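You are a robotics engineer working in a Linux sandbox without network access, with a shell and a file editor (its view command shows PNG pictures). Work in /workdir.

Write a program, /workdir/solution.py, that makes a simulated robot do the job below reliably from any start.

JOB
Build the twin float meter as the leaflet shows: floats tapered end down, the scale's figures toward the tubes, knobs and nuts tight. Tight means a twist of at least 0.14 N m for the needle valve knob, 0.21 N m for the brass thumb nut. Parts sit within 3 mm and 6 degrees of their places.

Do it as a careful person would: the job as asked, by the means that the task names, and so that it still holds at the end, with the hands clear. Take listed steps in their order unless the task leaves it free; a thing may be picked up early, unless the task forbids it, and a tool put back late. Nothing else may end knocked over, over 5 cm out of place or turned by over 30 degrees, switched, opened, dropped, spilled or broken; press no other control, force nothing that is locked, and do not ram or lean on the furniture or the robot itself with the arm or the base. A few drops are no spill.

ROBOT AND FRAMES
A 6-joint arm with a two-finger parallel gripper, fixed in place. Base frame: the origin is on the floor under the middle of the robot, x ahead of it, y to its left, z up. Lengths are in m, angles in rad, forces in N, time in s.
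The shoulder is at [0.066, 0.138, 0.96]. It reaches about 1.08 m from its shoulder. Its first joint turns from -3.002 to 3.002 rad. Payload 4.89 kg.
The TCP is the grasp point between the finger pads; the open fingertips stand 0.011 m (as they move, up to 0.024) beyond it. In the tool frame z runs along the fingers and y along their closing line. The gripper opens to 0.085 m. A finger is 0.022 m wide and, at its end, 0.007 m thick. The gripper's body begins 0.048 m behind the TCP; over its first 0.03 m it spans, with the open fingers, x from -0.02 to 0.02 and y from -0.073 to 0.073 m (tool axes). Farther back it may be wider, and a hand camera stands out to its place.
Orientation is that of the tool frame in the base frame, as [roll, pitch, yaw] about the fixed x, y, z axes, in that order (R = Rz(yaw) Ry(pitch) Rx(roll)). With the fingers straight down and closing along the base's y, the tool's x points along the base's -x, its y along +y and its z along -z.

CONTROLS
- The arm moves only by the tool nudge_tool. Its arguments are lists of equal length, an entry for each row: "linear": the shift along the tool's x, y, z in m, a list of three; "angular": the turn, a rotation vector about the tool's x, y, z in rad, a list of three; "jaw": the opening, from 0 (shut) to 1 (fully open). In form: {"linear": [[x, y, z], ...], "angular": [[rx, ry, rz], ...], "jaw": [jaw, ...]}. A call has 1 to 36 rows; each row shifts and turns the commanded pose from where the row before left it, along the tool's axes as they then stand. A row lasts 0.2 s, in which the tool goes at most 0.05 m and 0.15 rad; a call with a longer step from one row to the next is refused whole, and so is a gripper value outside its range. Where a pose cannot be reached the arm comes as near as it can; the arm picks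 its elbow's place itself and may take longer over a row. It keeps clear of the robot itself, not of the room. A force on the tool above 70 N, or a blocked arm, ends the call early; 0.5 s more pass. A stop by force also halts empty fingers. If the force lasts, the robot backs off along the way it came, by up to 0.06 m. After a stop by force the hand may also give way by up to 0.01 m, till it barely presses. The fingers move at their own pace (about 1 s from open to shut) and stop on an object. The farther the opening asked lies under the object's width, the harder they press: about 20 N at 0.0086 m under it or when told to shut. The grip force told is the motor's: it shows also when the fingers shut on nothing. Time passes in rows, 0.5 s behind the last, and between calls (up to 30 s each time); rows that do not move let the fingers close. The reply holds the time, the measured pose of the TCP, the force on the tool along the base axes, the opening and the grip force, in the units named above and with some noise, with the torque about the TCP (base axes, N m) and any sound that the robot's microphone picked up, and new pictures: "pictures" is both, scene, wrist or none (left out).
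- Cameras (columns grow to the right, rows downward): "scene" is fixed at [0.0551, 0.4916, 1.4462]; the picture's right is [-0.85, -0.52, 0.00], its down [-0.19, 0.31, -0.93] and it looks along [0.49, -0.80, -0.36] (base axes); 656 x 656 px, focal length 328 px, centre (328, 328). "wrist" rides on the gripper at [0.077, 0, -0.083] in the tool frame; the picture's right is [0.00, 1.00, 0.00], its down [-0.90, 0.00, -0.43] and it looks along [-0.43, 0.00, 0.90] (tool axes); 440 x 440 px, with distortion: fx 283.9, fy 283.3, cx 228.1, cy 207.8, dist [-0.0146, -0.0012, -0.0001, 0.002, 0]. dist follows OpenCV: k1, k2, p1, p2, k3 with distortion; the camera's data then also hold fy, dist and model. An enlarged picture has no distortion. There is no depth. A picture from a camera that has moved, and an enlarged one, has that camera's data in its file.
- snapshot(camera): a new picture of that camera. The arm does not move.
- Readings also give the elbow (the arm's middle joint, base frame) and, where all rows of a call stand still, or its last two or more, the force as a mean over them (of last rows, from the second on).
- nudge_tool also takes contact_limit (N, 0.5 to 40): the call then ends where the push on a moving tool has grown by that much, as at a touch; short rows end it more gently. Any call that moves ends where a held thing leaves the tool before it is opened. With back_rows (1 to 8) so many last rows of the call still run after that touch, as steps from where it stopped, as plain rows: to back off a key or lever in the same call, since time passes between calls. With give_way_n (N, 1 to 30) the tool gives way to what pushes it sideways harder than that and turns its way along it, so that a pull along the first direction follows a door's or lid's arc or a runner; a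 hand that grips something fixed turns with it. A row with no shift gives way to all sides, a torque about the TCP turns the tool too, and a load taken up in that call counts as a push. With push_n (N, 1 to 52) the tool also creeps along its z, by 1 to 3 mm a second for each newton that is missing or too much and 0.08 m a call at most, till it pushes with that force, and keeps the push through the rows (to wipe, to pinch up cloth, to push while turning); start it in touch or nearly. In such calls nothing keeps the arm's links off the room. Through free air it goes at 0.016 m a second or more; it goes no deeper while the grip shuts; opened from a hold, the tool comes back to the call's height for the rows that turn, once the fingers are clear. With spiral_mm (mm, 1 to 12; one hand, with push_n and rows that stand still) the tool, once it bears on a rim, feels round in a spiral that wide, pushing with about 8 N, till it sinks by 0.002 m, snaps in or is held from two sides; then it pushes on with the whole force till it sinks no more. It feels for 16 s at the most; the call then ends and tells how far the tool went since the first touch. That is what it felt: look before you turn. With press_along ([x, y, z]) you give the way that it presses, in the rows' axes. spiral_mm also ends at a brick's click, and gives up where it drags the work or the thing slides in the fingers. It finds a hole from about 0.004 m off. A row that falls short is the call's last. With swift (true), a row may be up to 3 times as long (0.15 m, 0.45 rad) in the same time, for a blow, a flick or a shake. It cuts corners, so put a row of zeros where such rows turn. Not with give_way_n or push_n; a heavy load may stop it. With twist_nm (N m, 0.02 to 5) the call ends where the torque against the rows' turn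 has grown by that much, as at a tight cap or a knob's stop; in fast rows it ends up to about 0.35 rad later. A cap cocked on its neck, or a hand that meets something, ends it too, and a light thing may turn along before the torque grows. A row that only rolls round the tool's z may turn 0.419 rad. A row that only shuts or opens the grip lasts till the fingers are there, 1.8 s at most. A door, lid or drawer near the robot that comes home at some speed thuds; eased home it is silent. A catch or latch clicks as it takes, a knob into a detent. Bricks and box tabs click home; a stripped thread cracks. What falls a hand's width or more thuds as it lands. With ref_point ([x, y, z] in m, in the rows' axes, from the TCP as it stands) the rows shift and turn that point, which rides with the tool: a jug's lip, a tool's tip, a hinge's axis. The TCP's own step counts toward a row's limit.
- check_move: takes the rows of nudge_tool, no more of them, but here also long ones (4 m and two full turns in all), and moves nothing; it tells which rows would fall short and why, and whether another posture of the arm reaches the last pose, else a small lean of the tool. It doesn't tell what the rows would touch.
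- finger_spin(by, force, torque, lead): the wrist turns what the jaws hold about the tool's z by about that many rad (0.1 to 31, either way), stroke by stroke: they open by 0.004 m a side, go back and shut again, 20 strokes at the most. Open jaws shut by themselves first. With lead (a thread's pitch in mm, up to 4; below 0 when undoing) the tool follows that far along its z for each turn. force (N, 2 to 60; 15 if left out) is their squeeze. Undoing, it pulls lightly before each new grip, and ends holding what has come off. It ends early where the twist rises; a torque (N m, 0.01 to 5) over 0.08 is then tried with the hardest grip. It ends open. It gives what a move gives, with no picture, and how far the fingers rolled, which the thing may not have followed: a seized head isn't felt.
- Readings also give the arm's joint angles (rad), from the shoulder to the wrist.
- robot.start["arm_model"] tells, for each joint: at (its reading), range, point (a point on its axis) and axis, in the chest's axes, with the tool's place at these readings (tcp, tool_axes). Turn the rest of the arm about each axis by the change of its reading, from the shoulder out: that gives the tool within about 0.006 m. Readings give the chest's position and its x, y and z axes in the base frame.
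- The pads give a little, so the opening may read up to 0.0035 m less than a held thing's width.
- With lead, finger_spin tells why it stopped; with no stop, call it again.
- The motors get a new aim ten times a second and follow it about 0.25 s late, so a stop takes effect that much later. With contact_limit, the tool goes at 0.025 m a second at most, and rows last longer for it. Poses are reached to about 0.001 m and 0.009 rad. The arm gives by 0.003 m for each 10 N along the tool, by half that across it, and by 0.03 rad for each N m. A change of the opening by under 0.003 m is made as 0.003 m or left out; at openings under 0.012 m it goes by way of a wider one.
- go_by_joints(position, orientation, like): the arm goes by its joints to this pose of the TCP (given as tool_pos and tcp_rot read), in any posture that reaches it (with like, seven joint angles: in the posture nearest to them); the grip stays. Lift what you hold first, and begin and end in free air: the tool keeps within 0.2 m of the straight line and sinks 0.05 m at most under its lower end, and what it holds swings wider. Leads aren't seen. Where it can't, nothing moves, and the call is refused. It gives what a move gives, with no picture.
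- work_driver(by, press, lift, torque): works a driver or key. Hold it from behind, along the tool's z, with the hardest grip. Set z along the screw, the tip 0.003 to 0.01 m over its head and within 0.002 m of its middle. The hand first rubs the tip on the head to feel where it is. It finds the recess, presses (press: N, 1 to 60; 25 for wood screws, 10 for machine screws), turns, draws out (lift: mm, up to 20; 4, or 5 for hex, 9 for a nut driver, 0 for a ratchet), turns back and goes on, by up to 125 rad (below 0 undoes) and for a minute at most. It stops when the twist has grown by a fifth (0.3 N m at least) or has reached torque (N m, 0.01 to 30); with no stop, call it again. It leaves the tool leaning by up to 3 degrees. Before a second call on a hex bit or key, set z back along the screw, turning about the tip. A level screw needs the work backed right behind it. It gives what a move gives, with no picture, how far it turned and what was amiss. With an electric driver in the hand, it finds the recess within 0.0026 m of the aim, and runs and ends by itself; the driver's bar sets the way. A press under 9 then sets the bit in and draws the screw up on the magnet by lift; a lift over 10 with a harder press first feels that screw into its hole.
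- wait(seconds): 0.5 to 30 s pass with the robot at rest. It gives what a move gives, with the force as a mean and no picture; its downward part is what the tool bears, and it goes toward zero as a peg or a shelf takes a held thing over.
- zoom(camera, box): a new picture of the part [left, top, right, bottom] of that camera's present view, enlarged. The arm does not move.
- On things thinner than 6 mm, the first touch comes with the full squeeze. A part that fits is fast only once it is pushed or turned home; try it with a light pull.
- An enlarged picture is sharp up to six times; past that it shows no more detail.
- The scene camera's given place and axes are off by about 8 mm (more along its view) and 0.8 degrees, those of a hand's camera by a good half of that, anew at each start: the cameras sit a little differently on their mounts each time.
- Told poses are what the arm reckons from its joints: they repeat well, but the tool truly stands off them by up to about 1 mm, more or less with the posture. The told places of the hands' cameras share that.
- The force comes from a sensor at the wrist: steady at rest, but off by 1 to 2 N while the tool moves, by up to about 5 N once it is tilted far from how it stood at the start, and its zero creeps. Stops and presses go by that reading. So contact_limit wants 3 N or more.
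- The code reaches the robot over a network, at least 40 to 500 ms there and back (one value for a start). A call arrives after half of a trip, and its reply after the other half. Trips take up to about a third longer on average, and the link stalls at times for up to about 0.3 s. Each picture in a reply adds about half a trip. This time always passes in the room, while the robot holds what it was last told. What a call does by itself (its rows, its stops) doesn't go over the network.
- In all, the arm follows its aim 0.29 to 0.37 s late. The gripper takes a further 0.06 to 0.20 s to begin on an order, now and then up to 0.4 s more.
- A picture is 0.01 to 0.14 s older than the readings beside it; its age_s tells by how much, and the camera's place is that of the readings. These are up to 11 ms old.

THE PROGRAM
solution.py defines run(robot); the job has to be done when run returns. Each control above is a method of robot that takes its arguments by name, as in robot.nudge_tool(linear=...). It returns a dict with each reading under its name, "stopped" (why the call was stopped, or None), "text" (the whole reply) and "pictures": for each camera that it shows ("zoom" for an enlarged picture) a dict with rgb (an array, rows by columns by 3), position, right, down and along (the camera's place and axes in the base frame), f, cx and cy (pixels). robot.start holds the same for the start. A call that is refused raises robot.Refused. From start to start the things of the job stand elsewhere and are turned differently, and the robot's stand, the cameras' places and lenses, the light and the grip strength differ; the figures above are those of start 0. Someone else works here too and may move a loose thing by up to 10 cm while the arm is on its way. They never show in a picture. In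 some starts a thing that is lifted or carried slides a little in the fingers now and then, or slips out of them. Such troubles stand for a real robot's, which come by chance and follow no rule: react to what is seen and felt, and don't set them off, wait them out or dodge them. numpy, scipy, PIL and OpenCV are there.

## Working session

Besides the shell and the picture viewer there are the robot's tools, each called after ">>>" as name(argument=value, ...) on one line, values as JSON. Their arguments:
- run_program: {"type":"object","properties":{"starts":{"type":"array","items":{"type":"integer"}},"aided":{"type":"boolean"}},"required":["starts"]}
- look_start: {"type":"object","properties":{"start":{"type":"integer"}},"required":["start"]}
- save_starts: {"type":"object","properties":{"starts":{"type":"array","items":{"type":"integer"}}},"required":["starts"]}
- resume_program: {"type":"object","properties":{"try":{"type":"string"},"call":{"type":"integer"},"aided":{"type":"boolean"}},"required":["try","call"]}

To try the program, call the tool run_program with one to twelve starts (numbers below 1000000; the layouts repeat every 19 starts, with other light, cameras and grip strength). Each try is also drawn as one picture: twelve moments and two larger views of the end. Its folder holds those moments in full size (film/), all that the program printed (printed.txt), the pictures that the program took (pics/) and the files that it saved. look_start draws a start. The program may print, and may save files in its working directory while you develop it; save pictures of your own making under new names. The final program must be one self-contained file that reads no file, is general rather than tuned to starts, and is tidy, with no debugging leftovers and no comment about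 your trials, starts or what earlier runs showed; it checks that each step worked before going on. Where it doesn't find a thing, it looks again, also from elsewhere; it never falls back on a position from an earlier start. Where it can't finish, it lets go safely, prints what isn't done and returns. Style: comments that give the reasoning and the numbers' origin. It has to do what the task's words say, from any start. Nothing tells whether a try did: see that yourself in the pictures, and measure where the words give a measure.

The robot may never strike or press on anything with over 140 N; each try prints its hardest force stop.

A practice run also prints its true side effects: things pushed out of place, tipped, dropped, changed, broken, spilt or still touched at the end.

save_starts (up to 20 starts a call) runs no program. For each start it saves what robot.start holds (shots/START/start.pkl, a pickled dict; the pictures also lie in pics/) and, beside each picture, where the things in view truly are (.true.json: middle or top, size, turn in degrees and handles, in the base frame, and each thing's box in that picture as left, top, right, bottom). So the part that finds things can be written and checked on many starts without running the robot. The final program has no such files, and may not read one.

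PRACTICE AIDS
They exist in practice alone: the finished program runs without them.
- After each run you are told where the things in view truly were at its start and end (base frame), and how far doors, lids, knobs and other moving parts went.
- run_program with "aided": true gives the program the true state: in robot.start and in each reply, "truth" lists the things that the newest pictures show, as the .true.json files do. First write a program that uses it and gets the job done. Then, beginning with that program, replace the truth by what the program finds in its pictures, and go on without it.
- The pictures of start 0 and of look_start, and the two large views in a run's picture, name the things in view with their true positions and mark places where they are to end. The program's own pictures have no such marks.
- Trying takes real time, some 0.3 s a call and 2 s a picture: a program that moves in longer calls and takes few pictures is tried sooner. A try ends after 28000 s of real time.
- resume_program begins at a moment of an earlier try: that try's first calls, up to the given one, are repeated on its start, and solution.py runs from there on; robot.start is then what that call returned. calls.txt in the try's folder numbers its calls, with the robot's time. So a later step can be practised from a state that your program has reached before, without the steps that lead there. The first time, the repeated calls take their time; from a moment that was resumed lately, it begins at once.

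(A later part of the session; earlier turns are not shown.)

```bash
cd /workdir; for r in 2 10; do echo "--- $r"; awk '/===== brass/{f=1} f' runs/014_start$r/log.txt | cut -c1-170 | grep "stroke\|TROUB\|=====\|feel\|mounted" | sed 's/the torque grew by the amount asked; the commanded//' | head -48; done
```

```text
--- 2
  1458  533 ===== brass thumb nut
  1486  548 feel [0.0, 0.0, 0.0] above -0.3 off [0.3, -0.3, -0.3]
  1505  557 stroke 0.38  [-3.  -0.9  0. ] [0.   0.03 0.04] 27.6 30.0 1.2 [-0.6, 0.3, 18.6] []
  1510  558 stroke 0.76  [-0.8 -0.6  0.3] [ 0.06 -0.04 -0.02] 27.2 29.4 1.2 [-0.7, 0.2, 18.7] []
  1518  561 stroke 1.15  [-0.6  3.1  0.9] [0.02 0.03 0.03] 27.6 29.8 1.2 [-0.5, 0.5, 19.0] []
  1530  562 stroke 1.91  [-0.3  0.2  0.9] [-0.06  0.01  0.01] 27.2 29.7 1.2 [-0.5, 0.4, 19.0] []
  1539  563 stroke 2.67  [0.1 0.2 0.4] [-0.04  0.06  0.  ] 26.8 29.3 1.2 [-0.7, 0.6, 19.4] []
  1549  564 stroke 3.44  [0.  0.  0.1] [-0.02  0.02  0.  ] 27.6 29.3 1.2 [-0.7, 0.7, 19.0] []
  1560  565 stroke 4.2  [ 0.2 -0.5 -1.7] [-0.01  0.04 -0.03] 27.6 30.5 1.2 [-0.4, 0.4, 18.6] []
  1570  566 stroke 4.97  [ 0.4 -0.9  0.4] [ 0.1   0.04 -0.02] 28.0 29.8 1.2 [-0.5, 0.6, 19.8] []
  1580  567 stroke 5.73  [ 0.3 -0.2  0.7] [-0.01  0.04 -0.01] 28.0 29.3 1.2 [-0.4, 0.6, 20.0] []
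  1593  569 stroke 6.11  [ 0.6 -0.5  3. ] [0.07 0.1  0.03] 27.6 29.4 1.2 [-0.6, 0.2, 19.9] []
  1604  571 stroke 6.5  [ 0.  -0.8  1.2] [0.07 0.   0.03] 27.2 29.9 1.21 [-0.5, 0.5, 19.4] []
  1616  573 stroke 6.88  [ 0.4 -0.3  0.6] [0.   0.05 0.14] 27.2 29.4 1.2 [-0.3, 0.6, 19.0] []
  1627  575 stroke 7.13 stopped in row 22:   [ 0.7 -0.7  0.4] [0.01 0.05 0.06] 27.2 29.7 0.37 [-0.3, 0.7, 18.8] []
  1632  577 stroke 7.14 stopped in row 3:  p [ 0.3 -0.6  0.4] [0.04 0.01 0.05] 27.2 29.7 -1.12 [-0.3, 0.6, 18.9] []
  1635  580 mounted 1 brass thumb nut q1.54 c0.78 s0.01 e0.76 n120 at [-54.0, 8.0, 175.0] tilt 0 [-0.3, 0.2, -0.9]
  1650  587 mounted 2 brass thumb nut q1.62 c0.84 s0.03 e0.81 n253 at [-54.0, 8.0, 175.0] tilt 0 [-0.0, 0.0, -0.8]
  1650  587 ===== brass thumb nut
  1678  602 feel [0.0, 0.0, 0.0] above 2.4 off [0.3, 0.2, 2.4]
  1699  611 stroke 0.38  [-2.5 -2.   9.3] [-0.04  0.44  0.13] 27.6 29.7 1.2 [-0.6, -0.6, 22.6] []
  1705  612 stroke 0.76  [0.2 1.3 9. ] [0.02 0.29 0.19] 27.6 29.6 1.2 [-0.5, -0.4, 22.2] []
  1716  614 stroke 0.97 stopped in row 19:   [ 1.4 -0.5  2. ] [ 0.1   0.21 -0.13] 27.2 29.9 0.1 [-0.0, -0.4, 20.7] []
  1727  616 stroke 1.21 stopped in row 22:   [ 0.9 -0.1  1.1] [ 0.07  0.06 -0.24] 27.2 29.6 0.32 [-0.1, -1.2, 21.8] []
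  1731  619 mounted 1 brass thumb nut q1.52 c0.83 s0.02 e0.71 n135 at [54.0, 8.0, 182.0] tilt 0 [0.0, -0.1, 6.3]
  1745  626 mounted 2 brass thumb nut q1.56 c0.85 s0.05 e0.76 n281 at [54.0, 8.0, 183.0] tilt 0 [0.2, 0.3, 7.5]
  1745  626 TROUBLE it isn't seen in its place []
  1760  633 mounted 2 brass thumb nut q1.55 c0.85 s0.06 e0.76 n280 at [54.0, 8.0, 183.0] tilt 0 [0.0, 0.3, 7.2]
  1775  639 stroke 0.38  [-2.7  1.2  7.7] [-0.11  0.24  0.23] 27.2 30.2 1.2 [-1.0, -0.1, 21.4] []
  1781  640 stroke 0.76  [-3.6 -2.3  5.1] [-0.04  0.18  0.2 ] 27.6 29.3 1.19 [-1.5, -0.1, 20.9] []
  1796  642 stroke 1.14  [-2.4  0.3  6.4] [-0.06  0.31  0.27] 27.2 30.0 1.19 [-1.6, -0.4, 20.4] []
  1811  644 stroke 1.53  [-5.7 -3.1  3. ] [-0.04  0.29  0.19] 27.2 29.3 1.2 [-2.4, -0.5, 19.8] []
  1824  646 stroke 1.76 stopped in row 21:   [-0.7  1.4  3. ] [ 0.11  0.02 -0.17] 27.2 29.7 0.28 [-1.5, -0.0, 19.6] []
  1840  648 stroke 2.14  [-3.2 -0.2  1. ] [-0.01  0.18  0.28] 27.2 30.3 1.19 [-2.6, -0.8, 19.4] []
  1843  651 mounted 1 brass thumb nut q1.36 c0.67 s0.01 e0.70 n135 at [54.0, 7.0, 181.0] tilt 0 [-0.8, 0.3, 5.4]
  1858  658 mounted 2 brass thumb nut q1.54 c0.84 s0.04 e0.73 n281 at [54.0, 8.0, 181.0] tilt 0 [0.1, 0.2, 5.5]
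  1858  658 TROUBLE it isn't seen in its place []
  1874  665 mounted 2 brass thumb nut q1.53 c0.84 s0.03 e0.72 n281 at [54.0, 8.0, 181.0] tilt 0 [0.0, 0.1, 5.1]
  1889  671 stroke 0.38  [-4.4 -2.7  0.5] [-0.04  0.23  0.16] 27.6 29.4 1.2 [-1.7, -0.7, 19.1] []
  1895  672 stroke 0.76  [-6.7 -1.8  0.4] [-0.09  0.11  0.26] 27.6 30.1 1.2 [-2.4, -0.8, 18.9] []
  1901  674 stroke 0.78 stopped in row 4:  p [1.1 0.6 0.7] [ 0.    0.08 -0.09] 27.2 29.7 -1.08 [-1.7, 0.3, 20.5] []
  1905  676 stroke 0.8 stopped in row 4:  p [-0.2  0.6  0.5] [-0.1  -0.03 -0.09] 27.2 29.4 -1.08 [-1.7, 0.3, 20.5] []
  1909  679 mounted 1 brass thumb nut q1.45 c0.87 s0.01 e0.58 n136 at [54.0, 8.0, 178.0] tilt 0 [0.0, 0.1, 2.8]
  1924  686 mounted 2 brass thumb nut q1.53 c0.84 s0.03 e0.72 n279 at [54.0, 8.0, 180.0] tilt 0 [0.2, 0.1, 4.9]
--- 10
  1489  550 ===== brass thumb nut
  1517  565 feel [0.0, 0.0, 0.0] above -0.2 off [0.0, -0.0, -0.2]
  1537  574 stroke 0.38  [ 5.1 -0.5  0.1] [-0.05  0.19  0.06] 27.2 21.9 1.21 [0.5, -0.1, 19.2] []
  1542  575 stroke 0.76  [1.6 1.3 0. ] [-0.19  0.17  0.01] 27.6 21.2 1.2 [0.4, -0.5, 18.9] []
  1551  578 stroke 1.15  [1.3 0.7 0.2] [-0.09  0.19  0.01] 27.2 22.0 1.2 [0.4, -0.5, 18.9] []
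  1560  579 stroke 1.91  [ 1.4  0.8 -0.1] [-0.1   0.16  0.02] 27.6 22.0 1.2 [0.4, -0.4, 18.9] []
  1570  580 stroke 2.67  [1.1 1.  0.4] [-0.14  0.17 -0.01] 27.6 22.1 1.2 [0.4, -0.5, 18.9] []
  1581  581 stroke 3.44  [ 1.1  0.2 -2. ] [-0.07  0.12  0.03] 27.6 22.1 1.2 [0.5, -0.3, 18.6] []
  1592  582 stroke 4.2  [0.4 1.1 0.2] [-0.14  0.06  0.  ] 27.6 21.5 1.2 [0.3, -0.7, 20.0] []
  1603  583 stroke 4.97  [0.8 0.7 0. ] [-0.09  0.11  0.  ] 26.8 21.1 1.2 [0.4, -0.3, 19.0] []
  1613  584 stroke 5.73  [0.5 1.1 0. ] [-0.16  0.04 -0.02] 27.6 22.0 1.2 [0.5, -0.3, 19.8] []
  1625  586 stroke 6.11  [1.1 0.8 0.5] [-0.11  0.09  0.01] 27.6 21.8 1.2 [0.4, -0.4, 19.8] []
  1637  588 stroke 6.49  [ 0.9  0.9 -0.2] [-0.11  0.09  0.02] 27.9 21.9 1.2 [0.5, -0.2, 19.3] []
  1650  590 stroke 6.88  [1.1 1.  0.1] [-0.09  0.14  0.22] 27.2 21.8 1.2 [0.3, -0.4, 19.1] []
  1657  592 stroke 6.95 stopped in row 7:  p [ 1.   0.5 -0.4] [-0.07  0.11  0.06] 27.2 21.9 -0.73 [0.4, -0.2, 19.4] []
  1670  594 stroke 7.33  [0.6 0.3 0. ] [-0.08  0.09  0.12] 27.6 21.9 1.2 [0.4, -0.3, 19.1] []
  1684  596 stroke 7.71  [0.8 0.7 0.3] [-0.15  0.09  0.18] 27.9 21.4 1.2 [0.4, -0.3, 19.0] []
  1690  598 stroke 7.74 stopped in row 3:  p [1.  1.  0.7] [-0.16  0.13 -0.02] 27.6 21.6 -1.06 [0.4, -0.1, 19.5] []
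  1702  600 stroke 8.12  [ 1.   0.1 -0.2] [-0.09  0.1   0.23] 27.6 21.6 1.19 [0.5, 0.1, 19.1] []
  1716  602 stroke 8.5  [ 0.6 -0.3  0.6] [-0.14  0.12  0.21] 27.2 22.3 1.2 [0.3, -0.2, 19.0] []
  1724  604 stroke 8.65 stopped in row 14:   [1.1 0.8 0. ] [-0.1   0.11 -0.02] 27.6 21.7 -0.24 [0.5, -0.2, 19.6] []
  1737  606 stroke 9.03  [0.9 0.4 0.4] [-0.05  0.15  0.14] 27.9 22.0 1.19 [0.7, 0.1, 19.2] []
  1752  608 stroke 9.42  [0.9 0.2 0.1] [-0.1   0.15  0.19] 27.9 21.7 1.2 [0.6, -0.2, 19.2] []
  1756  610 TROUBLE it doesn't get tight []
  1772  618 mounted 2 brass thumb nut q1.61 c0.81 s0.01 e0.80 n253 at [-54.0, 8.0, 174.0] tilt 0 [-0.1, -0.1, -1.2]
  1787  624 stroke 0.38  [ 2.7 -0.3  0.1] [-0.05  0.13  0.12] 27.9 21.8 1.19 [0.7, 0.3, 19.6] []
  1793  625 stroke 0.76  [1.9 0.5 0.3] [-0.11  0.18  0.15] 27.9 21.7 1.2 [0.7, 0.1, 19.5] []
  1798  626 stroke 1.15  [ 1.9 -0.1  0.2] [-0.09  0.12  0.16] 27.9 22.3 1.19 [0.9, 0.3, 19.7] []
  1807  628 stroke 1.33 stopped in row 17:   [1.2 0.9 0. ] [-0.13  0.17 -0.02] 27.6 21.7 -0.02 [0.4, -0.6, 19.4] []
  1812  630 stroke 1.35 stopped in row 4:  p [ 1.5  0.5 -0.2] [-0.07  0.19 -0.01] 27.2 21.6 -1.09 [0.5, -0.6, 19.4] []
  1816  633 mounted 1 brass thumb nut q1.60 c0.77 s0.00 e0.83 n121 at [-54.0, 8.0, 174.0] tilt 0 [-0.1, -0.2, -1.7]
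  1830  640 mounted 2 brass thumb nut q1.60 c0.81 s0.01 e0.80 n254 at [-54.0, 8.0, 175.0] tilt 0 [-0.1, -0.0, -0.9]
  1830  640 ===== brass thumb nut
  1858  655 feel [0.0, 0.0, 0.0] above 2.7 off [-0.1, 0.3, 2.7]
  1876  664 TROUBLE a stroke was stopped: stopped in row 10: the held thing left the tool; the commanded pose is now the measured one []
  1896  674 mounted 2 brass thumb nut q0.15 c0.00 s0.00 e0.15 n273 at [54.0, 8.0, 177.0] tilt 0 [-0.1, -0.0, 1.5]
  1978  728 feel [0.0, 0.0, 0.0] above 3.1 off [0.6, -0.5, 3.1]
  1998  737 stroke 0.38  [4.8 0.2 5.5] [-0.11  0.38  0.19] 27.6 22.0 1.19 [0.9, -0.1, 21.4] []
  2004  738 stroke 0.76  [ 2.1 -0.1  5.5] [-0.05  0.44  0.18] 27.6 21.3 1.2 [0.7, -0.3, 22.1] []
  2014  740 stroke 0.97 stopped in row 19:   [1.4 0.9 0.6] [ 0.05  0.29 -0.1 ] 27.2 21.8 0.12 [0.6, 0.0, 20.4] []
  2029  742 stroke 1.36  [-1.  -2.6  2.6] [0.05 0.43 0.15] 27.2 21.8 1.2 [-0.4, -1.2, 21.7] []
  2043  744 stroke 1.74  [-1.5  1.5  3.8] [-0.06  0.41  0.11] 27.2 21.7 1.21 [-0.3, -0.8, 20.9] []
  2058  746 stroke 2.12  [-2.1  0.1  1. ] [-0.05  0.34  0.17] 27.2 22.2 1.2 [-1.2, -0.8, 20.7] []
  2074  748 stroke 2.5  [-1.7  1.1  0.3] [-0.04  0.43  0.2 ] 27.2 21.9 1.2 [-1.5, -0.9, 20.3] []
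  2089  750 stroke 2.89  [-1.9 -1.8 -0.1] [-0.12  0.31  0.2 ] 27.2 21.9 1.21 [-2.3, -0.8, 20.3] []
  2104  752 stroke 3.27  [-1.9  0.1 -0.2] [-0.06  0.27  0.03] 27.6 21.9 1.21 [-2.2, -0.8, 19.7] []
  2118  754 stroke 3.65  [-1.7 -2.4 -0.2] [-0.07  0.37  0.14] 27.2 22.3 1.21 [-3.1, -0.8, 19.6] []
  2127  756 stroke 3.78 stopped in row 12:   [ 2.1  1.1 -0.2] [-0.11  0.2  -0.1 ] 27.2 21.6 -0.38 [-1.8, 0.3, 20.6] []
```

```bash
cd /workdir; grep -l finger_spin runs/*/calls.txt | head; grep -h finger_spin runs/*/calls.txt | cut -c1-250 | head -30; ls runs/00[1-7]* -d; ls dev/old
```

```text
runs/010_start18/calls.txt
32 63.8 s finger_spin
36 73.0 s finger_spin
39 81.7 s finger_spin
42 90.4 s finger_spin
46 99.6 s finger_spin
49 108.3 s finger_spin
52 117.0 s finger_spin
56 126.2 s finger_spin
59 135.3 s finger_spin
62 144.0 s finger_spin
66 153.2 s finger_spin
69 161.9 s finger_spin
72 170.7 s finger_spin
76 179.8 s finger_spin
79 188.6 s finger_spin
82 197.6 s finger_spin
86 206.8 s finger_spin
89 215.8 s finger_spin
92 224.6 s finger_spin
96 234.0 s finger_spin
99 242.8 s finger_spin
102 251.5 s finger_spin
runs/002_start2
runs/003_start1
runs/004_start1
runs/005_start5
runs/006_start2
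runs/006_start3
runs/007_start0
runs/007_start1
runs/007_start2
runs/007_start3
runs/007_start4
runs/007_start5
runs/007_start6
runs/007_start7
runs/007_start8
runs/007_start9
p1_geom.py
p2_models.py
p3_vision.py
p4_arm.py
p5_world.py
p6_eyes.py
p7_grips.py
```

```bash
cd /workdir; ls runs/010_start18 runs/012_start16; cut -c1-330 runs/010_start18/log.txt 2>/dev/null | grep -v "^$" | sed -n 1,200p | grep -i -B1 -A1 "spin\|roll" | head -50; grep -n "finger_spin" runs/010_start18/solution.py
```

```text
runs/010_start18:
calls.txt
film
film.png
knob_hover.jpg
knob_hover.pkl
knob_lift.jpg
knob_lift.pkl
log.txt
pics
printed.txt
solution.py

runs/012_start16:
calls.txt
film
film.png
log.txt
pics
printed.txt
solution.py
   base [-0.3, -0.07, -0.0] -0.01 0.77
above  [-0.42, -0.77, 12.28] F [0.2 0.2 0. ] T [-0.04  0.03  0.  ] roll 0.261 gap 26.0 26.8 t 56.6
touch stopped in row 5: the force on the tool changed by as much a [-0.72, -0.07, 6.88] F [0.1 0.2 0.5] T [-0.02  0.03  0.03] roll 0.25 gap 26.0 26.9 t 58.4
spin  [-0.52, -0.07, 6.88] F [ 0.2 -0.3  0.2] T [0.04 0.03 0.01] roll 0.45 gap 38.8 0.1 t 63.8
    ['fingers rolled: 0.209', 'strokes: 1']
   base [-0.1, 0.02, -0.0] 0.08 0.81
   ([-33.53, -45.03, 62.0], 'foot', [47.0, 77.0], 'yaw', -146.0, 'tilt', 0, {})
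spin  [-0.52, 0.03, 7.38] F [-0.1  0.  -0.5] T [ 0.01 -0.02  0.  ] roll 0.506 gap 38.4 0.0 t 73.0
    ['fingers rolled: 0.454', 'strokes: 1']
   ([-33.53, -45.03, 62.0], 'foot', [47.0, 77.0], 'yaw', -172.0, 'tilt', 0, {})
spin  [-0.22, -0.57, 7.48] F [0.2 0.3 0.1] T [-0.05  0.03  0.  ] roll 0.496 gap 38.4 0.0 t 81.7
    ['fingers rolled: 0.454', 'strokes: 1']
   ([-33.53, -45.03, 62.0], 'foot', [47.0, 77.0], 'yaw', 163.0, 'tilt', 0, {})
spin  [-0.52, -0.57, 7.68] F [-0.2  0.   0.1] T [ 0.02 -0.03  0.01] roll 0.502 gap 38.4 0.2 t 90.4
    ['fingers rolled: 0.454', 'strokes: 1']
   base [-0.23, -0.03, -0.0] 0.09 0.84
   ([-33.53, -45.03, 62.0], 'foot', [47.0, 77.0], 'yaw', 137.0, 'tilt', 0, {})
spin  [-0.52, -0.37, 7.68] F [ 0.3  0.  -0.3] T [0.01 0.05 0.02] roll 0.497 gap 38.4 0.1 t 99.6
    ['fingers rolled: 0.454', 'strokes: 1']
   ([-33.53, -45.03, 62.0], 'foot', [47.0, 77.0], 'yaw', 112.0, 'tilt', 0, {})
spin  [-0.52, -0.27, 7.68] F [-0.3  0.2  0. ] T [-0.03 -0.02 -0.01] roll 0.506 gap 38.4 0.1 t 108.3
    ['fingers rolled: 0.454', 'strokes: 1']
   ([-33.53, -45.03, 62.0], 'foot', [47.0, 77.0], 'yaw', 86.0, 'tilt', 0, {})
spin  [-0.42, -0.27, 7.78] F [ 0.2 -0.1 -0.1] T [0.01 0.03 0.  ] roll 0.498 gap 38.4 0.0 t 117.0
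    ['fingers rolled: 0.454', 'strokes: 1']
   base [-0.32, -0.09, -0.0] 0.06 0.85
   ([-33.53, -45.03, 62.0], 'foot', [47.0, 77.0], 'yaw', 60.0, 'tilt', 0, {})
spin  [-0.32, -0.47, 7.78] F [ 0.2 -0.1  0. ] T [ 0.01  0.03 -0.01] roll 0.498 gap 38.4 0.2 t 126.2
    ['fingers rolled: 0.454', 'strokes: 1']
   ([-33.53, -45.03, 62.0], 'foot', [47.0, 77.0], 'yaw', 34.0, 'tilt', 0, {})
spin  [-1.12, -0.57, 7.18] F [ 0.6 -0.2 -0.4] T [0.04 0.08 0.  ] roll 0.501 gap 38.4 0.0 t 135.3
    ['fingers rolled: 0.454', 'strokes: 1']
   ([-33.53, -45.03, 61.0], 'foot', [46.0, 76.0], 'yaw', 9.0, 'tilt', 0, {})
spin  [-0.02, -0.07, 7.38] F [0.2 0.  0. ] T [ 0.01  0.02 -0.01] roll 0.498 gap 38.4 0.1 t 144.0
    ['fingers rolled: 0.454', 'strokes: 1']
   base [-0.31, 0.19, -0.0] 0.08 0.83
   ([-33.53, -45.03, 61.0], 'foot', [46.0, 76.0], 'yaw', -17.0, 'tilt', 0, {})
spin  [-0.02, -0.17, 7.38] F [ 0.1  0.  -0.1] T [0.01 0.01 0.02] roll 0.503 gap 38.4 0.1 t 153.2
    ['fingers rolled: 0.454', 'strokes: 1']
   ([-33.53, -45.03, 61.0], 'foot', [46.0, 76.0], 'yaw', -42.0, 'tilt', 0, {})
spin  [-0.02, -0.07, 7.38] F [ 0.6  0.  -0.1] T [0.01 0.08 0.01] roll 0.502 gap 38.4 0.0 t 161.9
    ['fingers rolled: 0.454', 'strokes: 1']
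   ([-33.53, -45.03, 61.0], 'foot', [46.0, 76.0], 'yaw', -68.0, 'tilt', 0, {})
spin  [-1.32, -0.47, 7.38] F [0.4 0.4 0. ] T [-0.04  0.06  0.  ] roll 0.503 gap 38.4 0.1 t 170.7
    ['fingers rolled: 0.454', 'strokes: 1']
   base [-0.41, 0.08, -0.0] 0.03 0.88
   ([-33.53, -45.03, 61.0], 'foot', [46.0, 76.0], 'yaw', -94.0, 'tilt', 0, {})
spin  [-0.42, -0.37, 7.68] F [ 0.5 -0.3  0.1] T [0.05 0.06 0.01] roll 0.495 gap 38.4 0.0 t 179.8
    ['fingers rolled: 0.454', 'strokes: 1']
   ([-33.53, -45.03, 61.0], 'foot', [46.0, 76.0], 'yaw', -119.0, 'tilt', 0, {})
1156:        arm.note(spy.finger_spin(by=0.45 if i else 0.2,lead=1.0,torque=0.2));st('spin');arm.jaw=arm.gap/FULL_GAP
```

```bash
cd /workdir; cut -c1-220 runs/012_start16/log.txt | tail -60; tail -60 runs/012_start16/solution.py
```

```text
plain mean [-0.44 -0.05 -0.2 ] sd [0.26 0.24 0.21] [[-0.5, -0.2, 0.0], [-0.7, -0.3, -0.4], [-0.7, 0.1, 0.0], [-0.1, 0.2, -0.3], [-0.6, -0.3, 0.0], [-0.1, 0.2, -0.5]]
up1.2 mean [-0.21 -0.19 -0.18] sd [0.29 0.25 0.17] [[-0.2, -0.3, -0.2], [0.1, -0.1, -0.5], [-0.1, 0.1, -0.2], [0.1, -0.5, -0.2], [-0.5, 0.2, 0.0], [-0.6, -0.5, 0.0]]
up1.6 mean [-0.07 -0.19 -0.17] sd [0.19 0.16 0.23] [[0.1, -0.2, 0.1], [-0.3, -0.4, 0.1], [0.1, -0.3, -0.5], [-0.0, -0.1, -0.4], [0.1, -0.1, -0.1], [-0.3, 0.1, -0.2]]
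up2.2 mean [-0.09 -0.35  0.05] sd [0.2  0.26 0.19] [[0.2, -0.7, 0.2], [-0.0, -0.3, 0.0], [0.0, -0.7, -0.1], [-0.4, -0.2, -0.1], [-0.3, -0.3, -0.1], [-0.1, 0.0, 0.4]]
up3 mean [ 0.16  0.03 -0.2 ] sd [0.12 0.21 0.15] [[0.3, -0.1, -0.2], [0.1, 0.1, -0.1], [0.1, 0.3, 0.0], [0.1, 0.0, -0.2], [0.4, -0.4, -0.2], [-0.0, 0.2, -0.5]]
up5 mean [-0.12  0.27 -0.2 ] sd [0.21 0.24 0.24] [[-0.2, 0.0, -0.5], [0.3, 0.7, 0.0], [-0.4, 0.0, -0.4], [-0.3, 0.1, 0.2], [-0.1, 0.3, -0.3], [-0.0, 0.4, -0.2]]
slow1 mean [-0.05  0.23 -0.18] sd [0.16 0.22 0.27] [[-0.1, 0.2, 0.2], [0.0, 0.6, -0.5], [-0.1, 0.3, 0.0], [0.0, -0.1, -0.5], [0.2, 0.0, -0.3], [-0.3, 0.4, 0.0]]
slow.5 mean [0.18 0.38 0.1 ] sd [0.22 0.25 0.29] [[0.2, 0.9, 0.2], [0.4, 0.2, -0.4], [0.0, 0.2, -0.1], [0.3, 0.3, 0.1], [-0.2, 0.5, 0.3], [0.4, 0.1, 0.5]]
slow2.4 mean [0.5  0.43 0.02] sd [0.13 0.11 0.24] [[0.6, 0.4, 0.2], [0.2, 0.5, -0.2], [0.6, 0.3, 0.3], [0.5, 0.3, 0.1], [0.5, 0.5, -0.4], [0.5, 0.6, 0.1]]
slow1c mean [ 0.55  0.72 -0.12] sd [0.22 0.17 0.3 ] [[0.1, 0.7, 0.0], [0.7, 0.5, -0.4], [0.6, 0.9, -0.5], [0.6, 0.5, 0.0], [0.7, 0.8, 0.4], [0.7, 0.9, -0.2]]
slow3c mean [ 0.65  0.87 -0.2 ] sd [0.32 0.25 0.33] [[0.6, 1.1, 0.3], [0.2, 1.1, -0.5], [0.7, 0.6, -0.5], [0.4, 1.1, 0.2], [1.2, 0.5, -0.4], [0.8, 0.8, -0.3]]
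roll mean [ 0.65  0.83 -0.28] sd [0.1  0.23 0.2 ] [[0.7, 0.6, -0.2], [0.6, 0.8, -0.3], [0.5, 1.2, -0.2], [0.6, 0.7, -0.2], [0.8, 1.1, -0.1], [0.7, 0.6, -0.7]]
rest0 mean [ 0.92  0.84 -0.1 ] sd [0.24 0.28 0.37] [[0.6, 0.6, -0.5], [0.5, 1.1, -0.6], [1.1, 0.8, -0.1], [1.0, 0.5, 0.4], [1.1, 1.3, -0.1], [1.1, 0.8, 0.3]]
158.6
{'position': array([ 0.5498, -0.3295,  1.1838]), 'right': array([0.9174, 0.3979, 0.0045]), 'down': array([ 0.3579, -0.8301,  0.4276]), 'along': array([ 0.1739, -0.3907, -0.904 ]), 'f': 619.2, 'cx': 282.3, 'cy': 237.1, 'a
{'position': array([ 0.5498, -0.3295,  1.1839]), 'right': array([0.9174, 0.398 , 0.0045]), 'down': array([ 0.358 , -0.8301,  0.4276]), 'along': array([ 0.1739, -0.3908, -0.9039]), 'f': 619.2, 'cx': 282.3, 'cy': 237.1, 'a
{'position': array([ 0.5498, -0.3295,  1.1839]), 'right': array([0.9174, 0.3979, 0.0045]), 'down': array([ 0.3579, -0.8301,  0.4277]), 'along': array([ 0.1739, -0.3908, -0.9039]), 'f': 619.2, 'cx': 282.3, 'cy': 237.1, 'a
        arm.jaw=take.gap/FULL_GAP;w.travel(hover)
        v=e.zoom(part.middle,k.shape.size+0.02);old=part.pose
        part.pose,sup=fit([v],k.shape,old,(4,3,2,2,1.5,1,1,.8),(0,0,1e3,1e4,1e4,1 if k.turned else 0),[(t.shape,t.pose) for t in w.standing(part) if t.name!='leaflet'])
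        say(tag,'pre',mm(part.pose.p-old.p),round(sup,2),'lean',round(np.degrees(grip.lean)),'h',mm(grip.height),'dx',mm(grip.aside))
        t=[t for t in w.robot.last if t['name']==k.name];t=min(t,key=lambda t:np.linalg.norm(t['centre']-part.middle)) if t else None
        if t is None or np.linalg.norm((t['centre']-part.middle)[:2])>0.004:
            say('MOVED?',t);e.look(part.middle,1,0.75*np.pi,0.2,0.4)
            t=min([t for t in w.robot.last if t['name']==k.name],key=lambda t:np.linalg.norm(t['centre']-part.middle));say(t)
            part.pose=level_pose([*t['centre'][:2],t['foot_top_z'][0]],np.radians(t['yaw']));continue
        break
    rel=old.inverse()@take.pose;at=part.pose@rel if not k.turned else take.pose.shifted(part.pose.p-old.p)
    arm.settle(at.shifted((hover.p[2]-at.p[2])*EZ));arm.line(at,0.01,contact_limit=6);say('down',arm.stopped,mm(arm.pose.p-at.p),arm.force)
    arm.settle(at);arm.set_gap(0);say('shut',mm(arm.gap),arm.reply['grip_force'],arm.force,arm.reply['text'].count('sound'))
    w.held,w.in_hand=part,arm.pose.inverse()@part.pose
    arm.shift(0.04*EZ,0.01);say('lift',arm.stopped,mm(arm.gap),arm.force)
    inhand(w,e,tag+'_lift')
    return grip,goal.inverse()@leave.pose,leave
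def inhand(w,e,tag):
    arm,part=w.arm,w.held;old=arm.pose@w.in_hand;k=part.kind
    v=e.zoom(old(k.shape.middle),k.shape.size+0.006)
    part.pose,sup=fit([v],k.shape,old,(2,2,1.5,1,1,.8,.6),(.2,.2,.2,.2,.2,1 if k.turned else .2))
    new=arm.pose.inverse()@part.pose
    say(tag,'inhand',mm(new.p-w.in_hand.p),np.degrees(turn_vector(new.R@w.in_hand.R.T)).round(2),round(sup,2),'y',mm(new.p[1]),'gap',mm(arm.gap))
    save(v,[(k.shape,part.pose)],tag);pickle.dump((v.rgb,v.f,v.centre,v.camera.p,v.camera.R,arm.pose.p,arm.pose.R,arm.gap,part.pose.p,part.pose.R,k.name),open(tag+'.pkl','wb'))
    return new
BASES=[[0.597, -0.478], [0.596, -0.335], [0.527, -0.336], [0.527, -0.336], [0.738, -0.407], [0.597, -0.264], [0.669, -0.477], [0.562, -0.441], [0.285, -0.66], [0.669, -0.406], [0.597, -0.406], [0.597, -0.477], [0.739, -0.407], [0.632, -0.443], [0.668, -0.336], [0.633, -0.443], [0.563, -0.372], [0.632, -0.301], [0.562, -0.441]]
def layout(base): return int(np.argmin(np.linalg.norm(np.array(BASES)-base.pose.p[:2],axis=1)))


def run(robot):
    arm=Arm(robot);L=arm.linkage
    g=L.rolled(np.array([0.58,-0.40,1.1]),-EZ,0.3)
    arm.follow(L.way(arm.pose,g,0.04,0.14))
    c=[arm.pose.p.copy()];R=arm.pose.R;rng=np.random.default_rng(0)
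    def go(rows,rest=1,ang=None,**k):
        ang=ang or [[0,0,0]]*len(rows)
        arm.note(robot.nudge_tool(linear=[(np.array(r)*MM@R).tolist() for r in rows]+[[0,0,0]]*rest,angular=ang+[[0,0,0]]*rest,jaw=[1]*(len(rows)+rest),**k))
        c[0]=c[0]+np.sum(rows,0)*MM
        return (arm.pose.p-c[0])/MM
    def trial(name,f,n=6):
        out=[]
        for i in range(n):
            d=rng.uniform(-8,8,3);d[2]=0
            d+=(g.p-c[0])/MM
            out.append(f(d))
        out=np.array(out);say(name,'mean',out.mean(0).round(2),'sd',out.std(0).round(2),out.round(1).tolist())
    Z=lambda z:[0,0,z];O=Z(0)
    trial('plain',lambda d:go([d]))
    for s in(1.2,1.6,2.2,3,5):
        trial(f'up{s}',lambda d:go([d+Z(s),O,Z(-s)]))
    trial('slow1',lambda d:go([d+Z(6),O]+[Z(-1)]*6))
    trial('slow.5',lambda d:go([d+Z(4),O]+[Z(-.5)]*8))
    trial('slow2.4',lambda d:go([d+Z(7.2),O]+[Z(-2.4)]*3))
    trial('slow1c',lambda d:(go([d+Z(6)]),go([Z(-1)]*6,contact_limit=5))[1])
    trial('slow3c',lambda d:(go([d+Z(9)]),go([Z(-3)]*3,contact_limit=5))[1])
    trial('roll',lambda d:go([d,O,O,O],ang=[O,O,Z(.02),Z(-.02)]))
    trial('rest0',lambda d:go([d+Z(6),O]+[Z(-1)]*6,rest=0))
    say(arm.reply['clock'])
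    for k in range(3):
        p=robot.zoom(camera='wrist',box=[100,100,300,300])['pictures']['zoom'];say({k:v for k,v in p.items() if k!='rgb'},arm.reply['tcp_rot'])
```

```bash
cd /workdir; for r in 0 10 2 3 4; do echo "--- $r"; awk '/===== needle/{f=1} /===== wide tube bush/{f=0} f' runs/014_start$r/log.txt | grep "stroke [5-9]\.[4-9]\|stroke [6-9]\|window\|TROUB\|start thread" | cut -c1-170 | sed 's/the torque grew by the amount asked; the commanded//' ; done
```

```text
--- 0
   258  121 start thread [ 0.2 -1.   0.2] [ 0.14  0.08 -0.01]
   267  127 window 0.02 0.58
   473  153 stroke 5.44  [-0.3 -0.4  0.4] [ 0.05 -0.03 -0.03] 26.0 19.9 0.58 [0.3, 0.4, 35.2] []
   483  154 stroke 5.7  [-0.3 -0.3  0.3] [ 0.03  0.03 -0.02] 25.6 19.5 0.58 [0.4, 0.1, 35.4] []
   493  155 stroke 5.97  [-0.1 -0.4  0.6] [0.02 0.08 0.18] 26.0 19.8 0.57 [0.4, -0.0, 34.9] []
   497  157 stroke 5.97 stopped in row 2:  p [ 0.3 -0.3  0.3] [ 0.05  0.02 -0.21] 25.6 19.6 0.04 [0.7, 0.1, 35.1] []
   501  159 stroke 5.98 stopped in row 2:  p [ 0.3 -0.7  0.6] [ 0.1   0.06 -0.22] 25.6 19.3 0.04 [0.7, -0.0, 35.2] []
   546  185 start thread [-0.1 -1.2  0.6] [ 0.13  0.   -0.02]
   552  190 window -0.86 -0.3
   756  216 stroke 5.44  [-0.4  0.1  0.1] [-0.04 -0.02 -0.03] 26.0 19.4 -0.3 [-0.0, 0.2, 34.6] []
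   766  217 stroke 5.7  [-0.4 -0.8  0.2] [ 0.1  -0.05 -0.04] 26.0 19.8 -0.3 [-0.1, 0.4, 35.2] []
   776  218 stroke 5.97  [-0.2 -0.1 -0.2] [-0.01 -0.01  0.16] 26.0 19.9 -0.31 [-0.0, 0.3, 35.1] []
   780  220 stroke 5.98 stopped in row 2:  p [ 0.2 -0.6  0.5] [ 0.09  0.05 -0.24] 25.6 19.6 -0.82 [-0.0, 0.4, 35.1] []
   784  222 stroke 5.98 stopped in row 3:  p [ 0.1 -0.4  0.2] [ 0.08  0.02 -0.24] 25.6 19.7 -0.83 [0.1, 0.4, 35.1] []
--- 10
   265  121 start thread [ 0.3  0.3 -0.2] [-0.04 -0.02  0.  ]
   274  127 window 0.1 0.66
   482  153 stroke 5.44  [0.7 0.3 0.3] [-0.02  0.04 -0.01] 25.6 21.8 0.67 [0.6, -0.3, 35.7] []
   492  154 stroke 5.7  [0.7 0.6 0.2] [-0.07  0.01 -0.03] 25.6 21.6 0.67 [0.5, -0.0, 35.8] []
   502  155 stroke 5.97  [ 0.4 -0.2 -0.1] [0.03 0.   0.36] 25.6 21.8 0.66 [0.6, -0.1, 35.9] []
   506  157 stroke 5.98 stopped in row 3:  p [0.1 0.3 0. ] [-0.01  0.01 -0.24] 25.6 21.9 0.16 [0.3, -0.3, 35.3] []
   510  159 stroke 5.99 stopped in row 3:  p [0.1 0.3 0.2] [ 0.02 -0.02 -0.22] 25.6 21.9 0.15 [0.2, -0.3, 35.4] []
   558  185 start thread [0.6 0.3 0.1] [-0.01  0.04  0.02]
   564  190 window -0.78 -0.22
   772  216 stroke 5.44  [4.  0.  0.3] [-0.13  0.14  0.05] 26.0 21.5 -0.22 [0.9, -0.8, 36.2] []
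   783  217 stroke 5.7  [ 0.6 -2.1 -0.2] [-0.16  0.18  0.01] 25.6 21.4 -0.22 [0.9, -0.8, 36.3] []
   792  218 stroke 5.97  [1.2 1.1 0. ] [-0.23  0.16  0.25] 25.6 22.5 -0.23 [1.1, -1.1, 36.3] []
   796  220 stroke 5.98 stopped in row 2:  p [ 1.3  0.9 -0.2] [-0.17  0.13 -0.23] 26.0 22.2 -0.76 [1.2, -1.1, 36.4] []
   800  222 stroke 5.98 stopped in row 3:  p [0.9 1.1 0.1] [-0.17  0.09 -0.24] 26.0 21.7 -0.75 [1.3, -0.9, 36.3] []
--- 2
   316  143 start thread [ 0.  -0.4  0.2] [0.03 0.08 0.02]
   326  149 window 0.1 0.66
   540  175 stroke 5.44  [ 0.5 -0.6  0. ] [ 0.1   0.08 -0.01] 25.6 30.2 0.66 [-0.5, 0.1, 35.9] []
   550  176 stroke 5.7  [ 0.1 -0.5 -0.2] [ 0.08  0.01 -0.01] 26.0 29.8 0.66 [-0.5, 0.2, 35.8] []
   560  177 stroke 5.97  [ 0.4 -0.4  0.1] [0.05 0.05 0.29] 25.6 29.7 0.65 [-0.6, 0.3, 35.8] []
   564  179 stroke 5.98 stopped in row 3:  p [ 0.3 -0.5  0.1] [ 0.08  0.   -0.25] 25.6 30.1 0.13 [-0.6, 0.3, 35.9] []
   568  181 stroke 5.98 stopped in row 3:  p [ 0.2 -0.3 -0.3] [ 0.05  0.02 -0.24] 25.6 29.8 0.14 [-0.6, 0.3, 35.9] []
   621  208 start thread [-1.8  0.5 -0.4] [-0.13 -0.14  0.11]
   630  213 window -0.82 -0.26
   845  239 stroke 5.44  [ 0.2 -0.8  0. ] [ 0.13  0.03 -0.02] 25.6 29.9 -0.26 [0.2, 0.1, 36.3] []
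   855  240 stroke 5.7  [-0.2 -0.8  0. ] [ 0.09 -0.1   0.01] 26.0 29.9 -0.26 [0.3, 0.0, 36.1] []
   865  241 stroke 5.97  [ 0.3 -0.5  0.4] [0.01 0.05 0.36] 25.6 29.5 -0.27 [-0.4, 0.5, 35.4] []
   869  243 stroke 5.99 stopped in row 3:  p [ 0.6 -0.3 -0.7] [ 0.02  0.1  -0.27] 25.6 29.6 -0.72 [-0.3, 0.4, 35.5] []
   873  245 stroke 6.0 stopped in row 3:  p [ 0.3 -0.3 -0.2] [ 0.04  0.01 -0.24] 25.6 29.6 -0.75 [-0.2, 0.4, 35.6] []
--- 3
   273  127 start thread [-2.2  2.7  0.4] [-0.13  0.2   0.  ]
   282  133 window 0.1 0.66
   496  159 stroke 5.44  [-0.7  0.   0.3] [-0.02 -0.09 -0.01] 25.9 29.2 0.66 [0.7, -0.1, 35.2] []
   506  160 stroke 5.7  [-0.3  0.3  0.2] [-0.05 -0.05  0.  ] 25.6 28.5 0.66 [0.6, 0.1, 35.0] []
   516  161 stroke 5.97  [-0.3 -0.2  0.6] [ 0.02 -0.08  0.19] 25.9 29.0 0.66 [0.6, 0.4, 34.9] []
   521  163 stroke 5.98 stopped in row 2:  p [-0.3 -0.2  0.3] [ 0.01 -0.07 -0.25] 25.9 28.8 0.12 [0.4, 0.4, 34.9] []
   524  165 stroke 5.98 stopped in row 2:  p [-0.1  0.   0.6] [ 0.03 -0.03 -0.25] 25.9 29.0 0.12 [0.4, 0.4, 34.9] []
   577  192 start thread [-0.6 -0.5  0.6] [ 0.03 -0.05  0.03]
   583  197 window -0.82 -0.26
   795  223 stroke 5.44  [-0.5  0.1  0.2] [ 0.   -0.08 -0.01] 25.9 28.6 -0.26 [0.1, 0.5, 35.7] []
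   805  224 stroke 5.7  [-0.3  0.  -0.1] [ 0.03 -0.08  0.  ] 25.6 28.5 -0.25 [-0.0, 0.7, 35.6] []
   815  225 stroke 5.97  [0.1 0.4 0.6] [-0.03 -0.03  0.33] 25.9 29.4 -0.26 [-0.0, 0.7, 35.7] []
   819  227 stroke 5.98 stopped in row 3:  p [-0.6 -0.3  0.1] [-0.01 -0.1  -0.23] 25.6 28.8 -0.78 [-0.1, 0.5, 35.7] []
   823  229 stroke 5.99 stopped in row 3:  p [-0.1  0.3  0. ] [-0.04 -0.01 -0.25] 25.6 28.7 -0.77 [-0.1, 0.6, 35.8] []
--- 4
   240  120 start thread [-0.3 -0.6  0.5] [ 0.09 -0.06  0.04]
   250  126 window 0.22 0.78
   467  152 stroke 5.44  [ 0.  -0.7  0.5] [0.06 0.02 0.01] 25.9 38.9 0.78 [0.4, -0.2, 35.9] []
   478  153 stroke 5.7  [-0.1 -0.4  0.5] [ 0.05 -0.01  0.02] 25.7 38.5 0.78 [0.4, -0.0, 35.7] []
   488  154 stroke 5.97  [-0.1 -0.8  0.1] [0.07 0.02 0.2 ] 25.7 38.5 0.77 [0.4, -0.1, 35.9] []
   492  156 stroke 5.98 stopped in row 3:  p [ 0.3 -0.6  0.6] [ 0.03 -0.01 -0.24] 25.9 38.5 0.26 [0.4, -0.2, 36.0] []
   496  158 stroke 5.98 stopped in row 3:  p [ 0.1 -0.6  0. ] [ 0.1   0.02 -0.25] 25.9 39.2 0.24 [0.5, -0.2, 36.2] []
   546  185 start thread [ 0.1 -1.2  0.4] [0.09 0.03 0.01]
   553  190 window -0.66 -0.1
   773  216 stroke 5.44  [-1.  -0.5  0.6] [ 0.04 -0.1   0.01] 25.9 38.3 -0.11 [1.1, -0.6, 35.5] []
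   783  217 stroke 5.7  [-0.1  0.   2.7] [0.01 0.03 0.02] 25.9 39.3 -0.1 [1.2, -0.4, 36.0] []
   794  218 stroke 5.97  [-0.6 -0.3  0.1] [ 0.02 -0.06  0.2 ] 25.7 38.9 -0.11 [1.1, -0.3, 36.0] []
   798  220 stroke 5.98 stopped in row 3:  p [ 0.4 -0.3  0.2] [ 0.06  0.05 -0.26] 25.9 38.7 -0.6 [1.1, -0.3, 35.8] []
   802  222 stroke 5.99 stopped in row 3:  p [-0.2 -1.   0.2] [ 0.15 -0.06 -0.26] 25.9 38.8 -0.62 [1.2, -0.3, 35.9] []
```

```bash
cd /workdir; awk '/===== wide float$/{f=1} /===== narrow float$/{f=0} f' runs/014_start3/log.txt | cut -c1-200 | grep -v "  lower"; awk '/===== scale/{f=1} f' runs/014_start3/log.txt | cut -c1-200 | grep -v "  lower" | head -40
```

```text
  1070  344 ===== wide float
  1070  344 plan seat 0.42 grip [0.0, 0.0, 37.6] 0 slant 0
  1076  347 hover wide float q1.04 c0.42 s0.00 e0.62 n120 at [-236.0, -22.0, 16.0] tilt 0 [-0.3, -0.2, -0.0]
  1082  350 shut 17.6 28.8 [-0.6  0.3  0.5]
  1084  352 inhand 0.71 73 [0.66, 0.67, 0.66, 0.52, 0.64] True [-0.0, -0.5, 0.0] [ 0.  0. -0.] gap 17.6
  1089  353 HEARD ['heard: thud']
  1089  353 STOPPED stopped in row 15: the held thing left the tool; the commanded pose is now the measured one
  1089  353 TROUBLE the arm was stopped on its way: stopped in row 15: the held thing left the tool; the commanded pose is now the measured one ['heard: thud']
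  1096  357 base [0.0, -0.1, 0.0] 0.02 0.72 240
  1105  361 mounted 2 wide float q0.47 c0.20 s0.00 e0.27 n276 at [-22.0, 8.0, 131.0] tilt 0 [0.3, 0.1, 79.5]
  1113  365 inspect 2 ['wide float q1.03 c0.98 s0.00 e0.06 n127 at [-45.0, -37.0, 53.0] tilt 34']
  1118  367 inspect 3 []
  1144  397 guesses wide float 10 [(np.float64(1.3), [-0.248, -0.003, 0.013]), (np.float64(1.3), [-0.248, -0.003, 0.013])]
  1155  401 inspect 2 ['wide float q1.43 c0.96 s0.02 e0.49 n253 at [-247.0, -3.0, 13.0] tilt 90']
  1155  401 plan 0 4.93 grip [18.1, 0.0, 29.6] 40 slant 51
  1164  404 hover wide float q1.28 c0.94 s0.02 e0.36 n127 at [-248.0, -3.0, 13.0] tilt 90 [-0.1, 0.3, 0.0]
  1169  406 TROUBLE the fingers met something on the way down []
  1183  412 inspect 2 ['wide float q1.44 c0.95 s0.01 e0.50 n252 at [-248.0, -3.0, 13.0] tilt 91']
  1183  412 plan 0 4.96 grip [18.1, 0.0, 29.6] 40 slant 51
  1191  415 hover wide float q1.28 c0.94 s0.02 e0.36 n127 at [-248.0, -4.0, 13.0] tilt 91 [-0.3, 0.5, 0.0]
  1196  417 TROUBLE the fingers met something on the way down []
  1210  423 inspect 2 ['wide float q1.44 c0.96 s0.02 e0.50 n249 at [-247.0, -3.0, 14.0] tilt 90']
  1210  423 plan seat 5.98 grip [15.9, 0.0, 33.8] 30 slant 61
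  1217  426 hover wide float q1.34 c0.93 s0.03 e0.43 n127 at [-248.0, -3.0, 14.0] tilt 90 [-0.1, 0.4, 0.0]
  1220  428 TROUBLE the fingers met something on the way down []
  1234  434 inspect 2 ['wide float q1.43 c0.95 s0.01 e0.49 n249 at [-247.0, -3.0, 14.0] tilt 90']
  1234  434 plan seat 5.95 grip [15.9, 0.0, 33.8] 30 slant 61
  1242  437 hover wide float q1.31 c0.93 s0.03 e0.41 n129 at [-248.0, -3.0, 14.0] tilt 90 [-0.1, 0.2, 0.0]
  1246  439 TROUBLE the fingers met something on the way down []
  1260  445 inspect 2 ['wide float q1.43 c0.96 s0.02 e0.49 n253 at [-247.0, -3.0, 13.0] tilt 90']
  1260  445 plan 0 4.95 grip [-19.1, 0.0, 30.3] 50 slant 41
  1272  448 hover wide float q1.07 c0.51 s0.01 e0.57 n129 at [-248.0, -2.0, 13.0] tilt 90 [0.9, 0.0, 0.0]
  1278  451 shut 18.0 29.0 [-3.2 -0.1 -1.3]
  1280  453 inhand 0.73 64 [0.6, 0.62, 0.56, 0.6, 0.7] True [0.2, -0.5, 0.0] [-0.   0.  -0.1] gap 18.0
  1299  457 inhand 0.65 63 [0.63, 0.63, 0.57, 0.64, 0.59] True [0.0, -0.2, 0.0] [ 0. -0.  0.] gap 18.0
  1304  460 feel [0.0, 0.0, 0.0] above 0.6 off [0.9, -0.2, 0.5]
  1319  467 inspect 2 ['wide float q1.46 c0.91 s0.01 e0.56 n250 at [59.0, -158.0, 11.0] tilt 0']
  1319  467 plan seat 0.38 grip [0.0, 0.0, 37.6] 0 slant 0
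  1327  470 hover wide float q1.08 c0.45 s0.00 e0.62 n120 at [59.0, -158.0, 11.0] tilt 0 [0.1, 0.1, -0.0]
  1333  473 shut 18.0 28.7 [-1.   0.4  0.4]
  1335  475 inhand 0.69 75 [0.72, 0.72, 0.72, 0.72, 0.7] True [-0.0, -0.6, 0.0] [ 0.   0.2 -0. ] gap 18.0
  1342  478 inhand 0.66 73 [0.71, 0.7, 0.7, 0.71, 0.65] True [-0.3, 0.4, -0.0] [-0.   0.1  0. ] gap 18.0
  1342  479 base [-0.5, 0.1, 0.0] -0.02 0.77 152
  1346  481 feel [0.0, 0.0, 0.0] above -3.5 off [0.7, -0.7, -3.5]
  1350  484 mounted 1 wide float q1.24 c0.77 s0.00 e0.47 n117 at [-22.0, 9.0, 53.0] tilt 0 [0.9, -0.6, 1.4]
  1356  487 base [0.3, -0.1, 0.0] 0.01 0.72 218
  1365  491 mounted 2 wide float q0.64 c0.35 s0.00 e0.30 n274 at [-22.0, 8.0, 53.0] tilt 0 [0.3, -0.3, 1.1]
  1365  491 forced examine 1.1
  1514  565 ===== scale plate
  1514  565 plan seat 0.44 grip [-0.0, -1.6, 98.9] 10 slant 10
  1518  567 hover scale plate q1.42 c0.72 s0.00 e0.70 n75 at [253.0, 57.0, 56.0] tilt 0 [0.0, -0.2, -0.0]
  1524  570 shut 79.9 28.5 [-0.7  0.1  3.3]
  1535  574 inhand 0.3 86 [0.85, 0.25, 0.37, 0.38, 0.37] False [-0.2, -0.4, 3.6] [ 0.   0.3 -0.1] gap 79.9
  1537  576 inhand 0.86 87 [0.87, 0.25, 0.4, 0.37, 0.33] True [0.0, -0.2, 0.0] [-0. -0.  0.] gap 79.9
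  1549  579 base [-0.3, -0.4, -0.0] 0.06 0.65 143
  1554  582 feel [0.0, 0.0, 0.0] above 3.1 off [-0.1, -0.2, 3.1]
  1560  586 feel [0.3, -0.3, -0.0] above 3.0 off [0.1, -0.4, 3.0]
  1566  590 feel [-0.3, 0.3, 0.0] above 2.8 off [-0.5, 0.8, 2.9]
  1568  591 slot end True [40.1, -1.0, 12.4] [-0.9  0.4  0. ]
  1571  592 righted False [-0.1  0.4  0.3] [ 0.08 -0.27 -0.03] [0.4, -0.5, 12.6]
  1574  594 slot above 5.8
  1577  597 mounted 1 scale plate q0.48 c0.08 s0.08 e0.47 n54 at [0.0, 34.0, 76.0] tilt 0 [-0.2, -0.1, -0.3]
  1581  599 base [0.5, 0.4, 0.0] -0.05 0.74 182
  1589  603 mounted 2 scale plate q0.39 c0.10 s0.14 e0.50 n61 at [0.0, 34.0, 76.0] tilt 0 [-0.2, -0.1, -0.1]
  1589  603 TROUBLE it isn't seen in its place []
  1596  606 base [-0.1, 0.0, 0.0] 0.06 0.67 201
  1604  610 mounted 2 scale plate q0.39 c0.08 s0.10 e0.48 n62 at [0.0, 34.0, 76.0] tilt 0 [-0.1, -0.1, 0.1]
  1610  614 inspect 2 ['scale plate q0.70 c0.00 s0.00 e0.84 n60 at [0.0, 175.0, 24.0] tilt 89']
  1614  616 inspect 3 []
  1642  646 guesses scale plate 50 [(np.float64(0.87), [0.578, -0.101, 0.032]), (np.float64(0.82), [0.582, -0.081, 0.014]), (np.float64(0.73), [0.574, -0.007, 0.026])]
  1652  650 inspect 2 ['scale plate q0.07 c0.99 s0.96 e0.04 n148 at [612.0, -87.0, 30.0] tilt 63']
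  1661  654 inspect 2 ['scale plate q0.10 c0.99 s0.93 e0.04 n134 at [618.0, -93.0, 36.0] tilt 75']
  1669  658 inspect 2 ['scale plate q0.10 c0.99 s0.92 e0.03 n157 at [609.0, -2.0, 31.0] tilt 70']
  1669  658 guesses scale plate 10 [(np.float64(0.91), [0.584, -0.086, 0.007]), (np.float64(0.75), [0.579, 0.005, 0.021])]
  1747  728 guesses scale plate 50 [(np.float64(1.13), [0.368, 0.42, 0.018]), (np.float64(0.55), [0.578, 0.274, 0.022]), (np.float64(0.54), [0.261, 0.371, 0.052])]
  1759  732 inspect 2 ['scale plate q0.52 c1.00 s0.69 e0.21 n181 at [384.0, 417.0, 27.0] tilt 84']
  1763  734 inspect 3 ['scale plate q0.33 c0.98 s0.73 e0.08 n244 at [386.0, 386.0, 52.0] tilt 180']
  1771  738 inspect 2 ['scale plate q0.21 c0.96 s0.83 e0.08 n149 at [603.0, 264.0, 36.0] tilt 61']
  1780  742 inspect 2 ['scale plate q0.61 c0.99 s0.67 e0.29 n164 at [271.0, 415.0, 34.0] tilt 109']
  1785  744 inspect 3 ['scale plate q0.45 c0.99 s0.72 e0.19 n258 at [255.0, 388.0, 52.0] tilt 0']
  1785  744 guesses scale plate 10 [(np.float64(1.13), [0.215, 0.407, 0.036]), (np.float64(0.47), [0.546, 0.263, 0.052])]
  1797  748 inspect 2 ['scale plate q0.46 c0.99 s0.69 e0.17 n177 at [250.0, 389.0, 52.0] tilt 180']
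  1802  750 inspect 3 ['scale plate q0.44 c0.99 s0.72 e0.17 n258 at [238.0, 389.0, 52.0] tilt 180']
  1812  754 inspect 2 ['scale plate q0.96 c0.96 s0.29 e0.29 n94 at [594.0, 235.0, 22.0] tilt 118']
  1816  756 inspect 3 ['scale plate q0.56 c0.87 s0.41 e0.10 n139 at [592.0, 230.0, 41.0] tilt 61']
  1821  757 DONE 10 cpu 175
  1830  761 end wide tube bush [-22.2, 8.0, 41.0] [0.772, 0.79] 0
  1830  761 end wide sight tube [-22.2, 8.0, 90.0] [0.78, 0.88] 0
```

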